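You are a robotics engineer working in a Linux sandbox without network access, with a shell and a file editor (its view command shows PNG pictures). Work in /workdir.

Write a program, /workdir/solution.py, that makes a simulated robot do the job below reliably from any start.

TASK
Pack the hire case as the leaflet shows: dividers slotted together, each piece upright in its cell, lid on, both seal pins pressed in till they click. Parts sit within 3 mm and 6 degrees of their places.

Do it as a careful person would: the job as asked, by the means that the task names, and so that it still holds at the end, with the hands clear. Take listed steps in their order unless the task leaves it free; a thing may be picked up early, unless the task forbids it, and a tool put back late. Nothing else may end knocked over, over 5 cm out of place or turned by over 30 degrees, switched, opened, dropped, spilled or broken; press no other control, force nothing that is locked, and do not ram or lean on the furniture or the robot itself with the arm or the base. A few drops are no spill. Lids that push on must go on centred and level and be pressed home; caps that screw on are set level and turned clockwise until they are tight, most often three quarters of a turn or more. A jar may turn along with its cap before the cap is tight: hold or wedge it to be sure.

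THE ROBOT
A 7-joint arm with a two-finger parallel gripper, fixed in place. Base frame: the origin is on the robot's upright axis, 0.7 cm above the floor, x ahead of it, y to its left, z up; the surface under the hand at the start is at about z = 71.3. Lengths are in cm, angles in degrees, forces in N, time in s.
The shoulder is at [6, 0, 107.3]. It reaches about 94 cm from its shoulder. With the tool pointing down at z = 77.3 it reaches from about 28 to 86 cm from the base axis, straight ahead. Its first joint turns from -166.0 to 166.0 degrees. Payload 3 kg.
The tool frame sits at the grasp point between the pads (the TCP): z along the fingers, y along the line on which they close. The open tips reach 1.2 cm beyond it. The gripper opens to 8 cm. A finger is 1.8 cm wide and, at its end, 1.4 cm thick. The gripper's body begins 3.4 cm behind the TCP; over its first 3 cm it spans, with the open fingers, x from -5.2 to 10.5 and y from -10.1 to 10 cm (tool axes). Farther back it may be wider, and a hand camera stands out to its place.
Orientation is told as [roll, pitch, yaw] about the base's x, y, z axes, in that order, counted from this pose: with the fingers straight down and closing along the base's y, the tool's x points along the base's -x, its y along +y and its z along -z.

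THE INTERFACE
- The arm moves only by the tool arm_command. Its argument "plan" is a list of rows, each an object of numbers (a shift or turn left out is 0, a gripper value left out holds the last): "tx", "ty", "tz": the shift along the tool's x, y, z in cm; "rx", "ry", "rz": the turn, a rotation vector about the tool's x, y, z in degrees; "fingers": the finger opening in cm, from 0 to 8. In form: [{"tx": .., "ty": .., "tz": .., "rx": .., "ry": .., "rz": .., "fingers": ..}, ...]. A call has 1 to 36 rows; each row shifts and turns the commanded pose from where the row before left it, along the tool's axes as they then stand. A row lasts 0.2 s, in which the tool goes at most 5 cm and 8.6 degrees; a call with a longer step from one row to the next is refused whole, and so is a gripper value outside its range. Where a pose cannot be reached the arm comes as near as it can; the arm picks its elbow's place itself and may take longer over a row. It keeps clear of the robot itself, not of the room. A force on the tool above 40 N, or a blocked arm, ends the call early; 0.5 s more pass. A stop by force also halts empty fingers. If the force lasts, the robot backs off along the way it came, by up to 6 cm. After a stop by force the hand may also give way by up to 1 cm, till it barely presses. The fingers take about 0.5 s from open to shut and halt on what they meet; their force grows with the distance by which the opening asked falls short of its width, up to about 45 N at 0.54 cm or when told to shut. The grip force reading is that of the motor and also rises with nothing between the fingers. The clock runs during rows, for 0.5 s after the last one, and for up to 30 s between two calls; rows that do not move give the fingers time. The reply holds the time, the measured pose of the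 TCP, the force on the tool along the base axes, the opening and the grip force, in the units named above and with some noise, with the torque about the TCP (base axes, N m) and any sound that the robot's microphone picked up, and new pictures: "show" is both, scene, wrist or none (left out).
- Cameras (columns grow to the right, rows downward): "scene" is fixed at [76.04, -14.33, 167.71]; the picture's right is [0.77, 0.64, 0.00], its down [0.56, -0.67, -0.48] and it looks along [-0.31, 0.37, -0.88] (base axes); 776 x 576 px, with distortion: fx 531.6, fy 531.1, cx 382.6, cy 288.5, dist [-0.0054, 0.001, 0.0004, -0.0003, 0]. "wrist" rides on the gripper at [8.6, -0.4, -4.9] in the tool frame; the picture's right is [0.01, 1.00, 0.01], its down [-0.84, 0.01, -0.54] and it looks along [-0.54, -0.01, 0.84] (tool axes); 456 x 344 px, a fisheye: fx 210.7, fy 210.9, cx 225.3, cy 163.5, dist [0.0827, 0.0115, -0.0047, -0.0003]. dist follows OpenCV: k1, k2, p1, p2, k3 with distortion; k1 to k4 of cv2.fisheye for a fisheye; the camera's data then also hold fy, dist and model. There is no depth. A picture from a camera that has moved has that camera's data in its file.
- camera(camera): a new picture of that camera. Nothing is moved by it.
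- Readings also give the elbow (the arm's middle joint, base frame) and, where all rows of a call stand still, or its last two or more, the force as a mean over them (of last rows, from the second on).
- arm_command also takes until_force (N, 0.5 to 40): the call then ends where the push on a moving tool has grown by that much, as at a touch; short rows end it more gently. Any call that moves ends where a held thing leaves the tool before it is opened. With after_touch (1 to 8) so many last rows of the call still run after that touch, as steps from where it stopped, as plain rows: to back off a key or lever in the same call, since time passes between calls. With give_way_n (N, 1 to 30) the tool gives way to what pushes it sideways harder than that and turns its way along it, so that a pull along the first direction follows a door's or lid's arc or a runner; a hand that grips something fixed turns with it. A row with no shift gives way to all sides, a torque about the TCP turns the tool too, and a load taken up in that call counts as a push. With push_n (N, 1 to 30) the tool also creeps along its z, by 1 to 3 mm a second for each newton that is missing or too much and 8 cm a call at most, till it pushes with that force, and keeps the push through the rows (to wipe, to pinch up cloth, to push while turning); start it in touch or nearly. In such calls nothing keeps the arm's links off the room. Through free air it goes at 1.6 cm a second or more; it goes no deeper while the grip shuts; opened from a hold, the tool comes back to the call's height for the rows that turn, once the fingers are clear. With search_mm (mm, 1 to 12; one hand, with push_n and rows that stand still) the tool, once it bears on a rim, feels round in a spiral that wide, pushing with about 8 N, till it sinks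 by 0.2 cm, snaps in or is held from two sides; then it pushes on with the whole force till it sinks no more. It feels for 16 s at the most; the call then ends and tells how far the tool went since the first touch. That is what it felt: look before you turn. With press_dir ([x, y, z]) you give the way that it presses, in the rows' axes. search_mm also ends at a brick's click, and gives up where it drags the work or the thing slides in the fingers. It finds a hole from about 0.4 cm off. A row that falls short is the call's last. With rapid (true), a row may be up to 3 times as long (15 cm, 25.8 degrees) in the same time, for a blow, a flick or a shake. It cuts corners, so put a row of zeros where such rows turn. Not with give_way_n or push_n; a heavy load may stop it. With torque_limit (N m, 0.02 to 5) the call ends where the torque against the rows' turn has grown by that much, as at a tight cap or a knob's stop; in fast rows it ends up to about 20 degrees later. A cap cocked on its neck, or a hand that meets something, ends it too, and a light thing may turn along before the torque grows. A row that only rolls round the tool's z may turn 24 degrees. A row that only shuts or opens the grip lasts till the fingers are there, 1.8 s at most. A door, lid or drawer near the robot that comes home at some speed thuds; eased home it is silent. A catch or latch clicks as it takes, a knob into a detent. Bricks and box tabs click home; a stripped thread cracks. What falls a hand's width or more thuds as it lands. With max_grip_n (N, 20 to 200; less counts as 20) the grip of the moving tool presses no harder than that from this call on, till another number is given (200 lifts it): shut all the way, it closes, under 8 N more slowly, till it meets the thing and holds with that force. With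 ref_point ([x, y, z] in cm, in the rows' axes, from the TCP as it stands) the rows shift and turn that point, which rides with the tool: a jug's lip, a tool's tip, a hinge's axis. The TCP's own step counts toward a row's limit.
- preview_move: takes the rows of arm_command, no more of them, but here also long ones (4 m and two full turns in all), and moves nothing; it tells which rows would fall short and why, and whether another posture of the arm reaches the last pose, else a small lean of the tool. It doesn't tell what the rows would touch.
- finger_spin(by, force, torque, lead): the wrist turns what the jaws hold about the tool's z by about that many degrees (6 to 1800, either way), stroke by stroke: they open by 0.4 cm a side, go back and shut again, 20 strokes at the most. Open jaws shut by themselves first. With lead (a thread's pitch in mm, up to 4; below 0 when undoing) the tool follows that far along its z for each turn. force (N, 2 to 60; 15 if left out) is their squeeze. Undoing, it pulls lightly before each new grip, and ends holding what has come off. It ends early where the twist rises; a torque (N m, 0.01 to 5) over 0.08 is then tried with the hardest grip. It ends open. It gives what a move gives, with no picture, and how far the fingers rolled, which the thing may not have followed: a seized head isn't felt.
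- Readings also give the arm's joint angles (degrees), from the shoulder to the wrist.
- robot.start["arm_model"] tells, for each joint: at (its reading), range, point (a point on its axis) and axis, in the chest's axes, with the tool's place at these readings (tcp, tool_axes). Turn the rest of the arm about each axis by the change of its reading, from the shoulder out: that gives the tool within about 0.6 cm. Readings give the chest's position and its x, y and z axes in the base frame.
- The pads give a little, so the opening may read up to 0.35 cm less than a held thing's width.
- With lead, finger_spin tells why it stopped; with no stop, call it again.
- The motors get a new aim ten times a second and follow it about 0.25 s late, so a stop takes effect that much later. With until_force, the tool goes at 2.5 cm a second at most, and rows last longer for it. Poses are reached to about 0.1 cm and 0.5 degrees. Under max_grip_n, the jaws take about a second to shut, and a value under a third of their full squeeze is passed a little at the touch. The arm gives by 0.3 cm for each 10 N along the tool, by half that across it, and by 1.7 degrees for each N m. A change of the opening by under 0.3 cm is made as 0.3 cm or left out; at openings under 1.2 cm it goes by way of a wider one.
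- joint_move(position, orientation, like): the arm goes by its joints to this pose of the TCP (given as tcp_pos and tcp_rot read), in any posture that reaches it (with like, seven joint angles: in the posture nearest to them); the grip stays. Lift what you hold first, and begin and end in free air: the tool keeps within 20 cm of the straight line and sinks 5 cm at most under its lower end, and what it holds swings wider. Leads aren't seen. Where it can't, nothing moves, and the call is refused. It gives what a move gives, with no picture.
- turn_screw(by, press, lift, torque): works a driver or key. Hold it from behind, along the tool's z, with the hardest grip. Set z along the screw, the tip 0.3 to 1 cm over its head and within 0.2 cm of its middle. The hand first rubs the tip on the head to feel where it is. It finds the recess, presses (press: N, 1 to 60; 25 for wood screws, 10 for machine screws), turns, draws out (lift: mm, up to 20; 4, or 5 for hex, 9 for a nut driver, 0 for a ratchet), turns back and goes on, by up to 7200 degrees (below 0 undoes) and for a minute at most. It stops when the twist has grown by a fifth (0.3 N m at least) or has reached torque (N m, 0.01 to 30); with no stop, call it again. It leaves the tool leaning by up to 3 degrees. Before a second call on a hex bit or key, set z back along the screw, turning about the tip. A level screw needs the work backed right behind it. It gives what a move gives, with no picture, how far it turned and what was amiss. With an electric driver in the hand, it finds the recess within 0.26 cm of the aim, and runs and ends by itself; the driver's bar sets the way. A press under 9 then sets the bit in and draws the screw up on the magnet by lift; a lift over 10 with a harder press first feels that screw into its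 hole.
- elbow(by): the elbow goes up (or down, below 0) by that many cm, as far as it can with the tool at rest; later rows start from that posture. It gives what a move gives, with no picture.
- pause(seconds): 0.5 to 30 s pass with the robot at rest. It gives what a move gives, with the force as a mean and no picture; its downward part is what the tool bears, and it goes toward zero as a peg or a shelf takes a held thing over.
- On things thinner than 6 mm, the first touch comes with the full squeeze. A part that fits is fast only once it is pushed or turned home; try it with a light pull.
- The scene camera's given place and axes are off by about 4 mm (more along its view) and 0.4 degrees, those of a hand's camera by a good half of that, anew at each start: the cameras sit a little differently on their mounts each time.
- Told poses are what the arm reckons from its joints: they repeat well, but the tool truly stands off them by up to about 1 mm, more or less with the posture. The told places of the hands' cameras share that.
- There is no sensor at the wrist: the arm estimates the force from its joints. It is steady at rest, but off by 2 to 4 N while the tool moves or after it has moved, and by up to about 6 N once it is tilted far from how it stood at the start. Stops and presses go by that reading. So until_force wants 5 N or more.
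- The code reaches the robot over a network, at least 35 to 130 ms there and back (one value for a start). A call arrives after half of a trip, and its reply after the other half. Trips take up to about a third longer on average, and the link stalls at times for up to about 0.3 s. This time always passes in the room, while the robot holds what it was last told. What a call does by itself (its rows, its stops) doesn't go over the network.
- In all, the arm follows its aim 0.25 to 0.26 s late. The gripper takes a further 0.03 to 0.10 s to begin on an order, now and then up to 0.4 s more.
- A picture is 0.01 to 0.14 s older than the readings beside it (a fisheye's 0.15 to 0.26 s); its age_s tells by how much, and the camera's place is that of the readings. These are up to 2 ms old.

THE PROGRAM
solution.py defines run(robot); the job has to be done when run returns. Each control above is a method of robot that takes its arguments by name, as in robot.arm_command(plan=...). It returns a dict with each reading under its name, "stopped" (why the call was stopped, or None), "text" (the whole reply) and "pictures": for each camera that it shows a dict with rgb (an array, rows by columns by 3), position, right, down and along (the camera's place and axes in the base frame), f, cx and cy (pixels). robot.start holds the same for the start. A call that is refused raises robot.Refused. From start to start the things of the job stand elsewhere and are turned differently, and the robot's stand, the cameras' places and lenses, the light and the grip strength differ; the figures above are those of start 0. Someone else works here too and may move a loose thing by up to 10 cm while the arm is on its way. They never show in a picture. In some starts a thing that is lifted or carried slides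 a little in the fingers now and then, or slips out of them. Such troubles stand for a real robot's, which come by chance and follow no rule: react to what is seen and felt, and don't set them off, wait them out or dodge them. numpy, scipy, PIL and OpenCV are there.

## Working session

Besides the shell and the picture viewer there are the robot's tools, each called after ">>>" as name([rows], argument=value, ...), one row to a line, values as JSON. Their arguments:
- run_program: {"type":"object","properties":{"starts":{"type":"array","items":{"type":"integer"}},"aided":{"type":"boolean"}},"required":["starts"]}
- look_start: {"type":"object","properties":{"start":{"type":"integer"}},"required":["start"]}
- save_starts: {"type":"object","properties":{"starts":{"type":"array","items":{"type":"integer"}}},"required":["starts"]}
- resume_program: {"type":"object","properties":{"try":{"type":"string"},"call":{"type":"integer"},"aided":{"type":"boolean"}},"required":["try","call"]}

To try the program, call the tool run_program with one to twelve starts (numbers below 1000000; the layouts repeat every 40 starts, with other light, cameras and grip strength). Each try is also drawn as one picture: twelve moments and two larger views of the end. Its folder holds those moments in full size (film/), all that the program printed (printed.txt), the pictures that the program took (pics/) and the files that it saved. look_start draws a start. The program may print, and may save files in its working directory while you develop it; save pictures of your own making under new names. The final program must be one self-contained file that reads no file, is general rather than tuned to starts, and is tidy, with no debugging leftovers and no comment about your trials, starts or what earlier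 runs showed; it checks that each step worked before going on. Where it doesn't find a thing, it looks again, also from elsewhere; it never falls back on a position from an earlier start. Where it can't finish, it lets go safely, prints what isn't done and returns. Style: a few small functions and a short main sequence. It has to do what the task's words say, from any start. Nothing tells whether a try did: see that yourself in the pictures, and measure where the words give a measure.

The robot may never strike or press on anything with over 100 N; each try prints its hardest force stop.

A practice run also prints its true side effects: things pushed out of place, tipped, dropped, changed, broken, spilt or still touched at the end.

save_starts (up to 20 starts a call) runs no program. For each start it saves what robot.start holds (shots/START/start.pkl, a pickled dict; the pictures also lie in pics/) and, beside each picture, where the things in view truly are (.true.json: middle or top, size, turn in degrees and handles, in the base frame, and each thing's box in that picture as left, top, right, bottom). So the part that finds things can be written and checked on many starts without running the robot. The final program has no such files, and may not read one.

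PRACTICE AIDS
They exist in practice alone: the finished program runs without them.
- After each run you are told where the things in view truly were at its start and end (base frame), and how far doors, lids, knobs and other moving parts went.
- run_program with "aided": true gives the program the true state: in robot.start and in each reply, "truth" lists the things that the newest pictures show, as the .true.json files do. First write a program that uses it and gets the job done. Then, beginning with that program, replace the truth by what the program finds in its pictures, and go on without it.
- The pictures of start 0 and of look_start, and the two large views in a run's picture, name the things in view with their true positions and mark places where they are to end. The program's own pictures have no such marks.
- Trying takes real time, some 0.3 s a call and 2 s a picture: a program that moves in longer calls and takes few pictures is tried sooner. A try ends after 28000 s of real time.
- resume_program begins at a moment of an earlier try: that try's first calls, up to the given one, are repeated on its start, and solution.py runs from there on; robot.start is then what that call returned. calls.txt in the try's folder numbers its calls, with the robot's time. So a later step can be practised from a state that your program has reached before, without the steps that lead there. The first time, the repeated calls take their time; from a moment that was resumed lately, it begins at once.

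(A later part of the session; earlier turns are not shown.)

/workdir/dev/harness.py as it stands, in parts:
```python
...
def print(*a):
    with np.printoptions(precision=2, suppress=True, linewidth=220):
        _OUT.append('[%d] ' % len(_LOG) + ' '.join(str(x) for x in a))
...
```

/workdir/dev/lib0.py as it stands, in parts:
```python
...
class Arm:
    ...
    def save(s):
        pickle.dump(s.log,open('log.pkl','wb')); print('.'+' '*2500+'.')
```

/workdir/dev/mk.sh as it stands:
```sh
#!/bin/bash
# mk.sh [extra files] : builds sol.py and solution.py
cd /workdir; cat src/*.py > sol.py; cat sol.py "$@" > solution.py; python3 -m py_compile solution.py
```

```bash
cd /workdir && grep -v examined runs/084_start251/out.txt | cut -c1-220; dev/mk.sh && python3 dev/final.py && cp dev/final_solution.py solution.py && cp solution.py dev/final_085.py && cp -r src src_v085 && python3 -c "import solution; print('ok')" && diff dev/final_082.py solution.py
```

```text
[1] case mat [-3.01 -4.52  0.  ]
[3] lid [-30.89   3.63  -0.13] 0 0.8 0.84
[22] cups [('sa', 28.4, -9.9, 0, 0.82), ('sa', 21.6, 9.6, 0, 0.73), ('sa', 31.1, 12.1, 0, 0.7), ('sa', 35.3, -22.4, 14, 0.67), ('sh', 42.1, -5.3, 12, 0.58)]
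[43] cups [('sa', 28.4, -9.9, 0, 0.85), ('sa', 21.6, 9.6, 0, 0.78), ('sa', 31.1, 12.0, 0, 0.77), ('sa', 35.4, -22.4, 14, 0.73), ('sh', 42.1, -5.3, 12, 0.75)]
[44]   track [ 0.12 -0.06  0.  ] 0.21 0.76
[44]   seen [0.58 0.64] 0.41 0.34
[45]   seen [-0.43  0.61] 0.37 0.27
[46]   seen [-0.59  0.59] 0.35 0.36
[47]   seen [-0.63  0.76] 0.43 0.37
[48]   seen [-0.57 -0.57] 0.31 0.33
[49]   seen [-0.59  0.59] 0.41 0.31
[52]   on top [ 2.85 -0.6   3.29] 0.25 0.51
[52]   perched [-2.24 -5.34  5.27] 48 0.3 0.28
[55] pin [  3.43 -25.71   0.43] -176 90 0.86
[57] pin [-8.36  0.3   1.03] 126 90 0.23
[60] pin [19.88 -9.11  1.03] -137 90 0.99
[62] shot glass [-4.48 -5.28  3.27] 48 grasp [56. 67.  3. -1.] 1.8 relook [0. 0.] 0.59
[67]   aside [25.66 -0.91  0.  ] [ 41.  58.  79.  36. -26.  37.]
[72]   down [ 0.05 -0.01  0.46] [-0.07 -0.18  0.16] 4.31
[80] shot glass [42.   -5.47 -0.21] 12 grasp [ 57. -52.  11.   5.] 2.6 relook [ 0.05 -0.23] 0.67
[84]   drawn in [-4.24  0.12  0.6 ]
[92]   down [-0.02  0.01  0.02] [-0.07  0.28 -0.21] 4.59
[95]   seen [ 0.11 -0.16] 0.9 0.74
[103]   down [-0.1  -0.04 -0.03] [-0.   -0.   -0.01] 4.59
[106]   seen [0.02 0.07] 1.0 0.75
[108] shot glass [25.62 -0.96  0.  ] 0 grasp [57. 50.  0. -0.] 2.6 relook [-0.07  0.28] 0.67
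[117]   down [ 0.09  0.04 -0.05] [-0.    0.   -0.05] 4.59
[120]   seen [ 0.23 -0.04] 0.84 0.8
[128]   down [ 0.04 -0.07 -0.03] [-0.1  -0.    0.07] 4.59
[131]   seen [-0.06  0.  ] 0.92 0.77
[131] Stopped because this test ends here. Not done: pieces, lid, seal pins.
cpu 56 calls 133 pics 70
unused var differs {'zoom'}
unused var feature {'shown'}
2516 lines; over 120: 0 prints: 2
ok
791,792c791,792
< PERCHED = [lying(z * Z, yaw).nudged([0, 0, 0, 0, 40, 0]) @ Pose(-2.9 * Z)
<            for z, yaw in product((4.9, 7.3), range(0, 360, 15))] + [Pose(z * Z) for z in PERCHES]
---
> PROPPED = [lying(z * Z, yaw).nudged([0, 0, 0, 0, 40, 0]) @ Pose(-2.9 * Z)
>            for z, yaw in product((4.9, 7.3), range(0, 360, 15))]
941c941
<         if any(kind_by_colour(view, pose) is kind for view in nearest_views(views, pose.p, 2)):
---
>         if any(kind_by_colour(view, pose).name == kind.name for view in nearest_views(views, pose.p, 2)):
2010a2011,2022
> def perched_fits(bench, views, kind):
>     """The plainest leaning cup and the plainest upright one over the case, other than the packed ones."""
>     def is_loose(hint):
>         return all(norm(hint.pose([0, 0, 3]) - bench.at(x, y, FLOOR + 3).p) > 4 for _, x, y in bench.packed)
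> 
>     spots = bench.case(grid(np.arange(-16, 16, 0.4), np.arange(-9, 9, 0.4)))
>     for attitudes, tilt in ((PROPPED, 8), ([Pose(z * Z) for z in PERCHES], 0)):
>         if hint := next(filter(is_loose, tumbled_hints(views, kind, attitudes, spots, bench.scale)), None):
>             fit = refine(views, hint.pose, cup_model(kind, bench.scale), (0.5, 0.5, 0.5, tilt, tilt), (6, 4, 3, 2))
>             yield Cup(kind, fit.pose, hint.support + fit.support)
> 
> 
2013c2025
<     views, likeness, least = case_views(bench), kind, 0.8
---
>     views, likeness, least = case_views(bench), kind, {VOTIVE: 0.76, POT: 1.15, SHOT: 0.52}[kind]
2017,2024c2029,2031
<         views, likeness, least = list(map(with_blue_glass, views, bench.without_glass)), POT, 0.6
<     spots = bench.case(grid(np.arange(-16, 16, 0.4), np.arange(-9, 9, 0.4)))
<     for hint in tumbled_hints(views, likeness, PERCHED, spots, bench.scale):
<         if all(norm(hint.pose([0, 0, 3]) - bench.at(x, y, FLOOR + 3).p) > 4 for _, x, y in bench.packed):
<             doubt = (0.5, 0.5, 0.5) if is_upright(hint.pose) else (0.5, 0.5, 0.5, 8, 8)
<             fit = refine(views, hint.pose, cup_model(likeness, bench.scale), doubt, (6, 4, 3, 2))
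<             return Cup(kind, fit.pose) if hint.support + fit.support > least else None
<     return None
---
>         views, likeness = list(map(with_blue_glass, views, bench.without_glass)), replace(POT, least=0.25)
>     cups = [replace(cup, kind=kind) for cup in perched_fits(bench, views, likeness) if cup.support > least]
>     return max(cups, key=lambda cup: cup.support, default=None)
```

>>> run_program(starts=[295,297,299,312,300,302,305,306,308,309,310,324], aided=false)

```text
start 295: the program ran to its end; ended at 1376 s after 569 calls; force stops 0; side effects: none; picture: runs/085_start295/film.png
truly, at the start (base frame, cm): long divider middle [3.5, 57.1, 75.2], turned 138.0 degrees; long divider middle [5.3, 59.1, 75.2], turned 138.0 degrees; short divider middle [-1.9, 51.1, 75.2], turned 138.0 degrees; short divider middle [-0.1, 53.1, 75.2], turned 138.0 degrees; short divider middle [1.7, 55.1, 75.2], turned -42.0 degrees; shot glass middle [62.8, 20.9, 76.3], turned -31.0 degrees; shot glass middle [58.4, 11.4, 76.3], turned 125.0 degrees; shot glass middle [51.9, 18.6, 76.3], turned -135.0 degrees; shot glass middle [41.9, 58.3, 76.0], turned 176.0 degrees; votive glass middle [29.5, 22.0, 76.2], turned 155.0 degrees; votive glass middle [46.4, 24.1, 76.2], turned -72.0 degrees; votive glass middle [35.6, 16.8, 76.2], turned 131.0 degrees; votive glass middle [48.2, 4.2, 76.2], turned -38.0 degrees; sauce pot middle [44.0, 10.6, 76.1], turned -140.0 degrees; sauce pot middle [70.4, 21.6, 75.9], turned -143.0 degrees; sauce pot middle [64.7, 34.8, 76.1], turned -116.0 degrees
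truly, at the end (base frame, cm): long divider middle [36.8, 47.3, 75.6], turned 137.0 degrees; long divider middle [32.6, 42.8, 75.6], turned 137.0 degrees; short divider middle [34.7, 45.0, 75.6], turned 48.0 degrees; short divider middle [39.2, 40.9, 75.6], turned 48.0 degrees; short divider middle [30.2, 49.2, 75.6], turned -132.0 degrees; shot glass middle [28.3, 42.6, 76.7], turned 2.0 degrees; shot glass middle [41.2, 47.5, 76.7], turned 158.0 degrees; shot glass middle [32.9, 38.4, 76.7], turned -103.0 degrees; shot glass middle [36.7, 51.7, 76.7], turned 161.0 degrees; votive glass middle [41.5, 38.8, 76.6], turned 159.0 degrees; votive glass middle [27.8, 51.3, 76.6], turned -65.0 degrees; votive glass middle [32.5, 47.2, 76.6], turned 133.0 degrees; votive glass middle [37.0, 43.0, 76.6], turned -20.0 degrees; sauce pot middle [45.7, 43.4, 76.5], turned -110.0 degrees; sauce pot middle [37.5, 34.1, 76.5], turned -37.0 degrees; sauce pot middle [32.1, 55.9, 76.5], turned -100.0 degrees
The case is packed and sealed.

start 297: the program ran to its end; ended at 1339 s after 512 calls; force stops 0; side effects: none; picture: runs/085_start297/film.png
truly, at the start (base frame, cm): long divider middle [27.9, 56.6, 75.4], turned 132.0 degrees; long divider middle [29.9, 59.7, 75.4], turned -50.0 degrees; short divider middle [21.9, 52.8, 75.4], turned 131.0 degrees; short divider middle [23.9, 54.5, 75.4], turned 131.0 degrees; short divider middle [25.9, 56.3, 75.4], turned 131.0 degrees; shot glass middle [84.9, 21.3, 76.5], turned -55.0 degrees; shot glass middle [66.5, 11.5, 76.5], turned 28.0 degrees; shot glass middle [77.0, 41.3, 76.3], turned -70.0 degrees; shot glass middle [77.8, 34.7, 76.5], turned -56.0 degrees; votive glass middle [66.1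, 21.9, 76.4], turned 31.0 degrees; votive glass middle [73.7, 19.3, 76.4], turned -27.0 degrees; votive glass middle [49.6, 20.8, 76.4], turned -30.0 degrees; votive glass middle [59.5, 17.9, 76.4], turned -145.0 degrees; sauce pot middle [68.1, -4.5, 76.0], turned -137.0 degrees; sauce pot middle [71.0, 2.8, 76.3], turned -58.0 degrees; sauce pot middle [76.7, 7.1, 76.3], turned 136.0 degrees
truly, at the end (base frame, cm): long divider middle [59.5, 44.1, 75.8], turned 131.0 degrees; long divider middle [54.9, 40.1, 75.8], turned -49.0 degrees; short divider middle [57.1, 42.1, 75.8], turned 41.0 degrees; short divider middle [53.2, 46.7, 75.8], turned 41.0 degrees; short divider middle [61.2, 37.5, 75.8], turned 41.0 degrees; shot glass middle [50.5, 40.3, 76.9], turned -26.0 degrees; shot glass middle [59.9, 48.4, 76.9], turned 54.0 degrees; shot glass middle [54.5, 35.7, 76.9], turned -135.0 degrees; shot glass middle [63.8, 43.7, 76.9], turned -45.0 degrees; votive glass middle [63.2, 35.2, 76.8], turned 57.0 degrees; votive glass middle [59.2, 39.8, 76.8], turned 29.0 degrees; votive glass middle [55.2, 44.4, 76.8], turned -19.0 degrees; votive glass middle [51.2, 48.9, 76.8], turned -118.0 degrees; sauce pot middle [58.5, 31.0, 76.7], turned -28.0 degrees; sauce pot middle [55.8, 53.0, 76.7], turned -18.0 degrees; sauce pot middle [67.8, 39.2, 76.7], turned 177.0 degrees
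The case is packed and sealed.

start 299: the program ran to its end; ended at 2996 s after 904 calls; force stops 0; side effects: none; picture: runs/085_start299/film.png
truly, at the start (base frame, cm): long divider middle [14.2, 45.0, 73.8], turned 140.0 degrees; long divider middle [15.9, 47.0, 73.8], turned 140.0 degrees; short divider middle [10.9, 37.3, 73.8], turned 140.0 degrees; short divider middle [10.0, 41.5, 73.8], turned 140.0 degrees; short divider middle [12.4, 42.9, 73.8], turned 140.0 degrees; shot glass middle [26.9, 24.2, 74.9], turned 70.0 degrees; shot glass middle [72.7, 30.6, 74.7], turned -57.0 degrees; shot glass middle [47.5, 14.1, 74.9], turned -163.0 degrees; shot glass middle [62.3, 21.0, 74.9], turned 172.0 degrees; votive glass middle [76.5, 4.9, 74.6], turned 41.0 degrees; votive glass middle [39.7, 12.8, 74.8], turned -68.0 degrees; votive glass middle [65.8, 2.3, 74.8], turned -104.0 degrees; votive glass middle [60.0, 10.4, 74.8], turned -42.0 degrees; sauce pot middle [60.2, -3.5, 74.7], turned -153.0 degrees; sauce pot middle [72.8, 18.3, 74.7], turned -142.0 degrees; sauce pot middle [78.6, 12.4, 74.7], turned -68.0 degrees
truly, at the end (base frame, cm): long divider middle [44.0, 31.8, 74.2], turned 140.0 degrees; long divider middle [47.9, 36.5, 74.2], turned 140.0 degrees; short divider middle [46.0, 34.2, 74.2], turned 50.0 degrees; short divider middle [50.6, 30.2, 74.2], turned 50.0 degrees; short divider middle [41.2, 38.1, 74.2], turned 50.0 degrees; shot glass middle [44.4, 27.4, 75.3], turned 73.0 degrees; shot glass middle [52.3, 36.7, 75.3], turned -35.0 degrees; shot glass middle [47.5, 40.9, 75.3], turned -125.0 degrees; shot glass middle [39.7, 31.3, 75.3], turned -153.0 degrees; votive glass middle [53.0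, 28.1, 75.2], turned 180.0 degrees; votive glass middle [48.3, 32.1, 75.2], turned -33.0 degrees; votive glass middle [38.9, 40.0, 75.2], turned -55.0 degrees; votive glass middle [43.6, 36.1, 75.2], turned -7.0 degrees; sauce pot middle [42.9, 44.8, 75.1], turned -107.0 degrees; sauce pot middle [57.0, 33.0, 75.1], turned -122.0 degrees; sauce pot middle [34.9, 35.3, 75.1], turned -33.0 degrees
The case is packed and sealed.

start 312: the program ran to its end; ended at 1660 s after 484 calls; force stops 0; side effects: none; picture: runs/085_start312/film.png
truly, at the start (base frame, cm): long divider middle [19.7, 64.4, 74.6], turned 136.0 degrees; long divider middle [21.6, 66.4, 74.6], turned 136.0 degrees; short divider middle [14.3, 58.7, 74.6], turned 136.0 degrees; short divider middle [15.0, 61.9, 74.6], turned 130.0 degrees; short divider middle [19.2, 61.8, 74.6], turned 133.0 degrees; shot glass middle [41.2, 28.6, 75.4], turned -147.0 degrees; shot glass middle [74.7, 15.1, 75.3], turned -92.0 degrees; shot glass middle [44.1, 36.0, 75.7], turned -155.0 degrees; shot glass middle [87.7, 29.2, 75.4], turned -144.0 degrees; votive glass middle [70.4, 41.1, 75.6], turned 102.0 degrees; votive glass middle [69.2, 10.9, 75.4], turned 140.0 degrees; votive glass middle [59.1, 23.7, 75.6], turned -170.0 degrees; votive glass middle [68.3, 35.5, 75.6], turned 68.0 degrees; sauce pot middle [79.0, 20.9, 75.2], turned -52.0 degrees; sauce pot middle [56.1, 14.0, 75.2], turned 35.0 degrees; sauce pot middle [74.2, 24.7, 75.5], turned -53.0 degrees
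truly, at the end (base frame, cm): long divider middle [48.2, 49.4, 75.0], turned 137.0 degrees; long divider middle [52.4, 53.8, 75.0], turned 137.0 degrees; short divider middle [54.8, 47.5, 75.0], turned 47.0 degrees; short divider middle [45.9, 55.8, 75.0], turned 46.0 degrees; short divider middle [50.3, 51.7, 75.0], turned 47.0 degrees; shot glass middle [41.1, 28.6, 75.4], turned -147.0 degrees; shot glass middle [74.7, 15.1, 75.3], turned -92.0 degrees; shot glass middle [44.1, 36.0, 75.7], turned -155.0 degrees; shot glass middle [87.7, 29.2, 75.4], turned -144.0 degrees; votive glass middle [65.8, 42.6, 74.8], turned 45.0 degrees; votive glass middle [52.5, 49.6, 75.9], turned -22.0 degrees; votive glass middle [48.2, 53.7, 75.9], turned -137.0 degrees; votive glass middle [43.6, 57.9, 75.9], turned 85.0 degrees; sauce pot middle [79.0, 20.9, 75.2], turned -52.0 degrees; sauce pot middle [56.1, 14.0, 75.2], turned 35.0 degrees; sauce pot middle [74.2, 24.7, 75.5], turned -53.0 degrees
Stopped because the hand has no room. Not done: pieces, lid, seal pins.

start 300: the program ran to its end; ended at 1652 s after 623 calls; force stops 0; side effects: none; picture: runs/085_start300/film.png
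truly, at the start (base frame, cm): long divider middle [19.6, 50.1, 73.9], turned 132.0 degrees; long divider middle [21.5, 51.8, 73.9], turned 132.0 degrees; short divider middle [13.9, 45.0, 73.9], turned 132.0 degrees; short divider middle [15.8, 46.7, 73.9], turned 132.0 degrees; short divider middle [19.6, 47.1, 73.9], turned 134.0 degrees; shot glass middle [68.0, 34.6, 74.4], turned 17.0 degrees; shot glass middle [42.8, 6.9, 74.7], turned 15.0 degrees; shot glass middle [75.5, 3.3, 74.4], turned 99.0 degrees; shot glass middle [65.9, -5.4, 74.4], turned 35.0 degrees; votive glass middle [37.1, 14.2, 74.6], turned 169.0 degrees; votive glass middle [78.5, 22.8, 74.6], turned -161.0 degrees; votive glass middle [62.7, 11.7, 74.9], turned -172.0 degrees; votive glass middle [60.1, -10.2, 74.3], turned 40.0 degrees; sauce pot middle [82.8, 13.1, 74.6], turned 52.0 degrees; sauce pot middle [53.7, -4.6, 74.5], turned 20.0 degrees; sauce pot middle [42.2, 17.9, 74.8], turned -93.0 degrees
truly, at the end (base frame, cm): long divider middle [46.1, 33.4, 74.3], turned 132.0 degrees; long divider middle [50.5, 37.3, 74.3], turned 132.0 degrees; short divider middle [44.4, 39.8, 74.3], turned 42.0 degrees; short divider middle [52.3, 31.0, 74.3], turned 42.0 degrees; short divider middle [48.3, 35.4, 74.3], turned 42.0 degrees; shot glass middle [50.8, 41.4, 75.4], turned 28.0 degrees; shot glass middle [45.9, 29.3, 75.4], turned 42.0 degrees; shot glass middle [54.7, 37.2, 75.4], turned 141.0 degrees; shot glass middle [41.9, 33.7, 75.4], turned 71.0 degrees; votive glass middle [54.1, 28.8, 75.3], turned -179.0 degrees; votive glass middle [42.5, 42.0, 75.3], turned -135.0 degrees; votive glass middle [46.4, 37.6, 75.3], turned -145.0 degrees; votive glass middle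 [50.3, 33.2, 75.3], turned 97.0 degrees; sauce pot middle [49.8, 24.8, 75.2], turned 125.0 degrees; sauce pot middle [38.1, 38.0, 75.2], turned 64.0 degrees; sauce pot middle [58.7, 32.7, 75.2], turned -83.0 degrees
The case is packed and sealed.

start 302: the program ran to its end; ended at 1489 s after 574 calls; force stops 0; side effects: none; picture: runs/085_start302/film.png
truly, at the start (base frame, cm): long divider middle [30.4, 50.3, 74.5], turned 132.0 degrees; long divider middle [32.3, 52.0, 74.5], turned 132.0 degrees; short divider middle [24.7, 45.1, 74.5], turned 132.0 degrees; short divider middle [26.6, 46.9, 74.5], turned 132.0 degrees; short divider middle [28.5, 48.6, 74.5], turned -47.0 degrees; shot glass middle [43.0, 22.9, 75.5], turned -49.0 degrees; shot glass middle [53.7, 8.2, 75.2], turned -155.0 degrees; shot glass middle [91.0, 13.1, 75.5], turned 50.0 degrees; shot glass middle [64.9, 8.2, 75.5], turned 101.0 degrees; votive glass middle [66.9, -1.6, 75.4], turned 104.0 degrees; votive glass middle [54.1, 19.6, 75.4], turned -8.0 degrees; votive glass middle [93.3, 20.3, 75.1], turned -91.0 degrees; votive glass middle [74.1, 3.4, 75.4], turned 61.0 degrees; sauce pot middle [77.6, 14.9, 75.3], turned 113.0 degrees; sauce pot middle [84.8, 29.1, 74.8], turned -16.0 degrees; sauce pot middle [82.8, 17.6, 75.3], turned 17.0 degrees
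truly, at the end (base frame, cm): long divider middle [61.3, 38.0, 74.9], turned 133.0 degrees; long divider middle [57.0, 34.1, 74.9], turned 133.0 degrees; short divider middle [59.2, 36.1, 74.9], turned 42.0 degrees; short divider middle [55.2, 40.4, 74.9], turned 42.0 degrees; short divider middle [63.1, 31.7, 74.9], turned -138.0 degrees; shot glass middle [61.5, 42.1, 75.9], turned -36.0 degrees; shot glass middle [65.5, 37.9, 75.9], turned -127.0 degrees; shot glass middle [52.8, 34.2, 75.9], turned 136.0 degrees; shot glass middle [56.8, 29.8, 75.9], turned 128.0 degrees; votive glass middle [53.2, 42.6, 75.8], turned 147.0 degrees; votive glass middle [61.2, 33.9, 75.8], turned 19.0 degrees; votive glass middle [65.1, 29.5, 75.8], turned 66.0 degrees; votive glass middle [57.1, 38.2, 75.8], turned 104.0 degrees; sauce pot middle [69.5, 33.4, 75.7], turned 140.0 degrees; sauce pot middle [60.8, 25.6, 75.7], turned 42.0 degrees; sauce pot middle [48.8, 38.6, 75.7], turned 109.0 degrees
The case is packed and sealed.

start 305: the program ran to its end; ended at 3055 s after 929 calls; force stops 0; side effects: none; picture: runs/085_start305/film.png
truly, at the start (base frame, cm): long divider middle [27.9, 50.0, 74.7], turned 129.0 degrees; long divider middle [30.0, 51.7, 74.7], turned 129.0 degrees; short divider middle [20.9, 43.9, 74.7], turned 125.0 degrees; short divider middle [23.8, 46.7, 74.7], turned 129.0 degrees; short divider middle [25.9, 48.4, 74.7], turned 129.0 degrees; shot glass middle [62.3, 9.2, 75.7], turned -14.0 degrees; shot glass middle [64.5, -7.5, 75.7], turned -69.0 degrees; shot glass middle [49.9, 14.8, 75.7], turned 155.0 degrees; shot glass middle [41.6, 20.4, 75.7], turned -24.0 degrees; votive glass middle [80.7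, -1.3, 75.4], turned -59.0 degrees; votive glass middle [72.3, 13.4, 75.6], turned 104.0 degrees; votive glass middle [79.4, 28.0, 75.4], turned -1.0 degrees; votive glass middle [87.5, 6.8, 75.6], turned 149.0 degrees; sauce pot middle [76.9, 4.7, 75.5], turned 46.0 degrees; sauce pot middle [73.9, -7.4, 75.2], turned -21.0 degrees; sauce pot middle [56.6, 3.6, 75.5], turned 169.0 degrees
truly, at the end (base frame, cm): long divider middle [58.9, 35.2, 75.0], turned 129.0 degrees; long divider middle [54.1, 31.4, 75.0], turned 129.0 degrees; short divider middle [56.5, 33.3, 75.0], turned 39.0 degrees; short divider middle [52.8, 38.1, 75.0], turned 39.0 degrees; short divider middle [60.3, 28.6, 75.0], turned 38.0 degrees; shot glass middle [49.9, 31.8, 76.1], turned 10.0 degrees; shot glass middle [53.6, 27.1, 76.1], turned -16.0 degrees; shot glass middle [63.3, 34.8, 76.1], turned 179.0 degrees; shot glass middle [59.4, 39.5, 76.1], turned -15.0 degrees; votive glass middle [54.6, 35.7, 76.0], turned 55.0 degrees; votive glass middle [50.7, 40.4, 76.0], turned 127.0 degrees; votive glass middle [58.4, 30.9, 76.0], turned -157.0 degrees; votive glass middle [62.2, 26.3, 76.0], turned 157.0 degrees; sauce pot middle [55.6, 44.2, 75.9], turned 85.0 degrees; sauce pot middle [46.0, 36.6, 75.9], turned 92.0 degrees; sauce pot middle [67.0, 29.9, 75.9], turned -152.0 degrees
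The case is packed and sealed.

start 306: the program ran to its end; ended at 1472 s after 624 calls; force stops 0; side effects: none; picture: runs/085_start306/film.png
truly, at the start (base frame, cm): long divider middle [17.3, 41.5, 75.6], turned -43.0 degrees; long divider middle [19.2, 43.5, 75.6], turned 137.0 degrees; short divider middle [11.8, 35.6, 75.6], turned 137.0 degrees; short divider middle [13.6, 37.6, 75.6], turned 142.0 degrees; short divider middle [15.5, 39.6, 75.6], turned 137.0 degrees; shot glass middle [44.7, 3.0, 76.7], turned 123.0 degrees; shot glass middle [59.0, -0.1, 76.7], turned -126.0 degrees; shot glass middle [48.0, -3.3, 76.4], turned 137.0 degrees; shot glass middle [68.9, -4.7, 76.7], turned -82.0 degrees; votive glass middle [28.0, 18.4, 76.6], turned -110.0 degrees; votive glass middle [65.3, 14.9, 76.6], turned 99.0 degrees; votive glass middle [64.4, -13.2, 76.6], turned -30.0 degrees; votive glass middle [70.2, 28.5, 76.3], turned 105.0 degrees; sauce pot middle [76.1, 19.9, 76.5], turned -60.0 degrees; sauce pot middle [42.8, 14.3, 76.5], turned -170.0 degrees; sauce pot middle [62.7, 7.6, 76.5], turned -116.0 degrees
truly, at the end (base frame, cm): long divider middle [50.6, 31.1, 76.0], turned -43.0 degrees; long divider middle [46.4, 26.6, 76.0], turned 137.0 degrees; short divider middle [48.5, 28.8, 76.0], turned 47.0 degrees; short divider middle [44.0, 33.1, 76.0], turned 47.0 degrees; short divider middle [53.0, 24.6, 76.0], turned 46.0 degrees; shot glass middle [42.0, 26.4, 77.1], turned 157.0 degrees; shot glass middle [50.6, 35.5, 77.1], turned -79.0 degrees; shot glass middle [46.5, 22.1, 77.1], turned -176.0 degrees; shot glass middle [55.0, 31.1, 77.1], turned -35.0 degrees; votive glass middle [55.2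, 22.3, 77.0], turned -78.0 degrees; votive glass middle [46.3, 31.0, 77.0], turned 31.0 degrees; votive glass middle [50.8, 26.7, 77.0], turned 121.0 degrees; sauce pot middle [37.4, 30.6, 76.9], turned -43.0 degrees; sauce pot middle [45.9, 39.7, 76.9], turned -139.0 degrees; sauce pot middle [59.6, 27.0, 76.9], turned -80.0 degrees; sauce pot middle [51.0, 18.0, 76.9], turned 23.0 degrees
The case is packed and sealed.

start 308: the program ran to its end; ended at 1325 s after 537 calls; force stops 0; side effects: none; picture: runs/085_start308/film.png
truly, at the start (base frame, cm): long divider middle [12.5, 52.1, 75.1], turned 136.0 degrees; long divider middle [14.3, 54.0, 75.1], turned 136.0 degrees; short divider middle [7.0, 46.5, 75.1], turned 136.0 degrees; short divider middle [8.8, 48.4, 75.1], turned 136.0 degrees; short divider middle [11.8, 49.2, 75.1], turned 135.0 degrees; shot glass middle [44.2, 15.0, 76.2], turned 131.0 degrees; shot glass middle [59.7, 13.0, 76.2], turned -74.0 degrees; shot glass middle [68.1, 28.0, 76.2], turned 118.0 degrees; shot glass middle [36.7, 23.7, 76.2], turned 142.0 degrees; votive glass middle [60.9, 19.6, 76.1], turned 124.0 degrees; votive glass middle [71.4, 21.0, 76.1], turned -177.0 degrees; votive glass middle [47.4, 2.5, 75.8], turned -48.0 degrees; votive glass middle [80.0, 17.3, 75.5], turned -104.0 degrees; sauce pot middle [62.6, 4.4, 76.0], turned 21.0 degrees; sauce pot middle [52.3, 10.2, 76.0], turned -55.0 degrees; sauce pot middle [69.9, 7.8, 75.7], turned 42.0 degrees
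truly, at the end (base frame, cm): long divider middle [44.2, 41.4, 75.5], turned 136.0 degrees; long divider middle [40.1, 37.1, 75.5], turned 136.0 degrees; short divider middle [37.9, 43.4, 75.5], turned 46.0 degrees; short divider middle [46.4, 35.1, 75.5], turned 46.0 degrees; short divider middle [42.1, 39.3, 75.5], turned 46.0 degrees; shot glass middle [35.8, 37.0, 76.5], turned 158.0 degrees; shot glass middle [44.2, 45.5, 76.5], turned -43.0 degrees; shot glass middle [48.4, 41.3, 76.5], turned 134.0 degrees; shot glass middle [40.2, 32.8, 76.5], turned 143.0 degrees; votive glass middle [48.5, 32.9, 76.5], turned 114.0 degrees; votive glass middle [40.0, 41.3, 76.5], turned -147.0 degrees; votive glass middle [35.8, 45.5, 76.5], turned -3.0 degrees; votive glass middle [44.3, 37.2, 76.5], turned -73.0 degrees; sauce pot middle [31.6, 41.2, 76.4], turned 68.0 degrees; sauce pot middle [40.0, 49.7, 76.4], turned -22.0 degrees; sauce pot middle [44.4, 28.7, 76.4], turned 127.0 degrees
The case is packed and sealed.

start 309: the program ran to its end; ended at 1402 s after 557 calls; force stops 0; side effects: none; picture: runs/085_start309/film.png
truly, at the start (base frame, cm): long divider middle [25.7, 48.7, 74.3], turned 131.0 degrees; long divider middle [27.7, 50.5, 74.3], turned 131.0 degrees; short divider middle [19.7, 41.8, 74.3], turned 127.0 degrees; short divider middle [21.8, 45.3, 74.3], turned 131.0 degrees; short divider middle [21.6, 48.5, 74.3], turned 132.0 degrees; shot glass middle [73.4, 17.5, 75.4], turned 145.0 degrees; shot glass middle [74.9, -4.5, 75.1], turned -33.0 degrees; shot glass middle [43.8, 11.7, 75.2], turned 18.0 degrees; shot glass middle [82.8, 23.1, 75.1], turned 63.0 degrees; votive glass middle [55.2, 1.3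, 75.3], turned 129.0 degrees; votive glass middle [72.6, 33.9, 75.0], turned 32.0 degrees; votive glass middle [68.1, -10.7, 74.7], turned -44.0 degrees; votive glass middle [53.1, 10.5, 75.3], turned 72.0 degrees; sauce pot middle [59.7, -7.3, 74.9], turned 166.0 degrees; sauce pot middle [73.4, 1.3, 75.2], turned 65.0 degrees; sauce pot middle [83.1, 3.7, 75.0], turned -115.0 degrees
truly, at the end (base frame, cm): long divider middle [57.0, 35.3, 74.7], turned 131.0 degrees; long divider middle [52.4, 31.4, 74.7], turned 131.0 degrees; short divider middle [54.7, 33.3, 74.7], turned 41.0 degrees; short divider middle [50.8, 37.9, 74.7], turned 41.0 degrees; short divider middle [58.6, 28.8, 74.7], turned 41.0 degrees; shot glass middle [57.3, 39.5, 75.7], turned 170.0 degrees; shot glass middle [61.2, 34.9, 75.7], turned 83.0 degrees; shot glass middle [48.1, 31.7, 75.7], turned 44.0 degrees; shot glass middle [52.1, 27.0, 75.7], turned 104.0 degrees; votive glass middle [48.9, 40.2, 75.6], turned 169.0 degrees; votive glass middle [60.6, 26.4, 75.6], turned 43.0 degrees; votive glass middle [56.6, 31.0, 75.6], turned 13.0 degrees; votive glass middle [52.8, 35.7, 75.6], turned 98.0 degrees; sauce pot middle [65.1, 30.4, 75.6], turned -139.0 degrees; sauce pot middle [53.3, 44.1, 75.6], turned 107.0 degrees; sauce pot middle [56.0, 22.5, 75.6], turned -27.0 degrees
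The case is packed and sealed.

start 310: the program ran to its end; ended at 1382 s after 551 calls; force stops 0; side effects: none; picture: runs/085_start310/film.png
truly, at the start (base frame, cm): long divider middle [21.8, 56.2, 73.7], turned 131.0 degrees; long divider middle [23.8, 57.9, 73.7], turned 131.0 degrees; short divider middle [15.9, 51.1, 73.7], turned 131.0 degrees; short divider middle [17.9, 52.8, 73.7], turned 131.0 degrees; short divider middle [19.8, 54.5, 73.7], turned 131.0 degrees; shot glass middle [71.7, 33.1, 74.7], turned 140.0 degrees; shot glass middle [85.5, 16.6, 74.5], turned -98.0 degrees; shot glass middle [59.3, 5.6, 74.7], turned -133.0 degrees; shot glass middle [48.2, 17.6, 74.7], turned 20.0 degrees; votive glass middle [53.7, 2.2, 74.4], turned 9.0 degrees; votive glass middle [82.5, 25.8, 74.4], turned -28.0 degrees; votive glass middle [75.4, 14.0, 74.6], turned -155.0 degrees; votive glass middle [69.4, 20.0, 74.6], turned 157.0 degrees; sauce pot middle [65.6, 25.4, 74.5], turned 115.0 degrees; sauce pot middle [68.8, 9.8, 74.5], turned 153.0 degrees; sauce pot middle [58.0, 17.5, 74.5], turned 161.0 degrees
truly, at the end (base frame, cm): long divider middle [53.0, 43.0, 74.1], turned 131.0 degrees; long divider middle [48.5, 39.1, 74.1], turned 131.0 degrees; short divider middle [50.8, 41.1, 74.1], turned 41.0 degrees; short divider middle [46.8, 45.6, 74.1], turned 41.0 degrees; short divider middle [54.7, 36.6, 74.1], turned 41.0 degrees; shot glass middle [57.3, 42.6, 75.1], turned 152.0 degrees; shot glass middle [48.2, 34.8, 75.1], turned -10.0 degrees; shot glass middle [44.3, 39.3, 75.1], turned -91.0 degrees; shot glass middle [53.3, 47.1, 75.1], turned 45.0 degrees; votive glass middle [44.9, 47.9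, 75.0], turned 51.0 degrees; votive glass middle [56.7, 34.2, 75.0], turned -91.0 degrees; votive glass middle [48.7, 43.3, 75.0], turned -144.0 degrees; votive glass middle [52.7, 38.8, 75.0], turned 154.0 degrees; sauce pot middle [52.1, 30.3, 74.9], turned 126.0 degrees; sauce pot middle [40.3, 43.9, 74.9], turned 179.0 degrees; sauce pot middle [49.4, 51.8, 74.9], turned -172.0 degrees
The case is packed and sealed.

start 324: the program ran to its end; ended at 1695 s after 662 calls; force stops 0; side effects: none; picture: runs/085_start324/film.png
truly, at the start (base frame, cm): long divider middle [16.2, 61.5, 74.4], turned 137.0 degrees; long divider middle [18.7, 63.7, 74.4], turned 136.0 degrees; short divider middle [11.7, 56.4, 74.4], turned 136.0 degrees; short divider middle [13.5, 58.2, 74.4], turned 136.0 degrees; short divider middle [15.4, 58.9, 74.4], turned 136.0 degrees; shot glass middle [57.9, 13.0, 75.4], turned 19.0 degrees; shot glass middle [62.8, 6.5, 74.9], turned 54.0 degrees; shot glass middle [68.1, 31.7, 75.4], turned -29.0 degrees; shot glass middle [54.9, 61.0, 74.9], turned 2.0 degrees; votive glass middle [45.6, 23.6, 75.3], turned 108.0 degrees; votive glass middle [58.4, 26.9, 75.3], turned 11.0 degrees; votive glass middle [80.1, 36.8, 75.1], turned -59.0 degrees; votive glass middle [77.3, 21.0, 74.8], turned -164.0 degrees; sauce pot middle [51.6, 18.7, 75.3], turned 84.0 degrees; sauce pot middle [43.1, 32.4, 75.3], turned -112.0 degrees; sauce pot middle [63.8, 38.1, 75.3], turned -45.0 degrees
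truly, at the end (base frame, cm): long divider middle [44.2, 47.4, 74.8], turned 136.0 degrees; long divider middle [48.3, 51.5, 74.8], turned 136.0 degrees; short divider middle [46.3, 49.5, 74.8], turned 46.0 degrees; short divider middle [42.1, 53.5, 74.8], turned 46.0 degrees; short divider middle [50.5, 45.5, 74.8], turned 46.0 degrees; shot glass middle [40.1, 47.1, 75.8], turned 35.0 degrees; shot glass middle [44.4, 43.1, 75.8], turned 100.0 degrees; shot glass middle [48.4, 55.6, 75.8], turned -13.0 degrees; shot glass middle [52.5, 51.6, 75.8], turned 2.0 degrees; votive glass middle [44.2, 51.4, 75.7], turned 110.0 degrees; votive glass middle [40.1, 55.5, 75.7], turned 27.0 degrees; votive glass middle [52.5, 43.3, 75.7], turned -117.0 degrees; votive glass middle [48.3, 47.3, 75.7], turned -28.0 degrees; sauce pot middle [48.5, 39.1, 75.6], turned 115.0 degrees; sauce pot middle [35.9, 51.3, 75.6], turned -112.0 degrees; sauce pot middle [56.7, 47.5, 75.6], turned -29.0 degrees
The case is packed and sealed.
```

```bash
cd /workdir
python3 - <<'E'
s=open('/tmp/m82.py').read()
a=s.index('D={'); b=s.index('for k,')
D='''D={
295:("36.8 47.3 32.6 42.8 34.7 45.0 39.2 40.9 30.2 49.2 28.3 42.6 41.2 47.5 32.9 38.4 36.7 51.7 41.5 38.8 27.8 51.3 32.5 47.2 37.0 43.0 45.7 43.4 37.5 34.1 32.1 55.9",137),
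297:("59.5 44.1 54.9 40.1 57.1 42.1 53.2 46.7 61.2 37.5 50.5 40.3 59.9 48.4 54.5 35.7 63.8 43.7 63.2 35.2 59.2 39.8 55.2 44.4 51.2 48.9 58.5 31.0 55.8 53.0 67.8 39.2",131),
299:("44.0 31.8 47.9 36.5 46.0 34.2 50.6 30.2 41.2 38.1 44.4 27.4 52.3 36.7 47.5 40.9 39.7 31.3 53.0 28.1 48.3 32.1 38.9 40.0 43.6 36.1 42.9 44.8 57.0 33.0 34.9 35.3",140),
300:("46.1 33.4 50.5 37.3 44.4 39.8 52.3 31.0 48.3 35.4 50.8 41.4 45.9 29.3 54.7 37.2 41.9 33.7 54.1 28.8 42.5 42.0 46.4 37.6 50.3 33.2 49.8 24.8 38.1 38.0 58.7 32.7",132),
302:("61.3 38.0 57.0 34.1 59.2 36.1 55.2 40.4 63.1 31.7 61.5 42.1 65.5 37.9 52.8 34.2 56.8 29.8 53.2 42.6 61.2 33.9 65.1 29.5 57.1 38.2 69.5 33.4 60.8 25.6 48.8 38.6",133),
305:("58.9 35.2 54.1 31.4 56.5 33.3 52.8 38.1 60.3 28.6 49.9 31.8 53.6 27.1 63.3 34.8 59.4 39.5 54.6 35.7 50.7 40.4 58.4 30.9 62.2 26.3 55.6 44.2 46.0 36.6 67.0 29.9",129),
306:("50.6 31.1 46.4 26.6 48.5 28.8 44.0 33.1 53.0 24.6 42.0 26.4 50.6 35.5 46.5 22.1 55.0 31.1 55.2 22.3 46.3 31.0 50.8 26.7 37.4 30.6 45.9 39.7 59.6 27.0 51.0 18.0",137),
308:("44.2 41.4 40.1 37.1 37.9 43.4 46.4 35.1 42.1 39.3 35.8 37.0 44.2 45.5 48.4 41.3 40.2 32.8 48.5 32.9 40.0 41.3 35.8 45.5 44.3 37.2 31.6 41.2 40.0 49.7 44.4 28.7",136),
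309:("57.0 35.3 52.4 31.4 54.7 33.3 50.8 37.9 58.6 28.8 57.3 39.5 61.2 34.9 48.1 31.7 52.1 27.0 48.9 40.2 60.6 26.4 56.6 31.0 52.8 35.7 65.1 30.4 53.3 44.1 56.0 22.5",131),
310:("53.0 43.0 48.5 39.1 50.8 41.1 46.8 45.6 54.7 36.6 57.3 42.6 48.2 34.8 44.3 39.3 53.3 47.1 44.9 47.9 56.7 34.2 48.7 43.3 52.7 38.8 52.1 30.3 40.3 43.9 49.4 51.8",131),
324:("44.2 47.4 48.3 51.5 46.3 49.5 42.1 53.5 50.5 45.5 40.1 47.1 44.4 43.1 48.4 55.6 52.5 51.6 44.2 51.4 40.1 55.5 52.5 43.3 48.3 47.3 48.5 39.1 35.9 51.3 56.7 47.5",136),
}
'''
t=s[b:].replace("n[9:13]","n[9:13-(k==306)]").replace("n[13:]","n[13-(k==306):]")
open('/tmp/m85.py','w').write(s[:a]+D+t)
E
python3 /tmp/m85.py; python3 - <<'E'
from PIL import Image
W=Image.new('RGB',(1280,1200))
for i,s in enumerate([299,305]):
    W.paste(Image.open(f'/workdir/runs/085_start{s}/film.png').crop((0,0,1280,600)),(0,i*600))
W.save('/tmp/b.png')
E
```

```text
295 cells ok True scale 1.031 yaw 137.5 div max 0.10 piece max 0.16
297 cells ok True scale 1.020 yaw 130.9 div max 0.09 piece max 0.14
299 cells ok True scale 1.026 yaw 140.0 div max 0.09 piece max 0.16
300 cells ok True scale 0.982 yaw 131.7 div max 0.05 piece max 0.11
302 cells ok True scale 0.983 yaw 132.4 div max 0.08 piece max 0.09
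305 cells ok True scale 1.016 yaw 128.7 div max 0.10 piece max 0.14
306 cells ok True scale 1.035 yaw 136.7 div max 0.06 piece max 0.15
308 cells ok True scale 0.992 yaw 135.6 div max 0.10 piece max 0.12
309 cells ok True scale 1.005 yaw 130.6 div max 0.06 piece max 0.12
310 cells ok True scale 1.001 yaw 130.9 div max 0.11 piece max 0.14
324 cells ok True scale 0.974 yaw 135.9 div max 0.16 piece max 0.15
```

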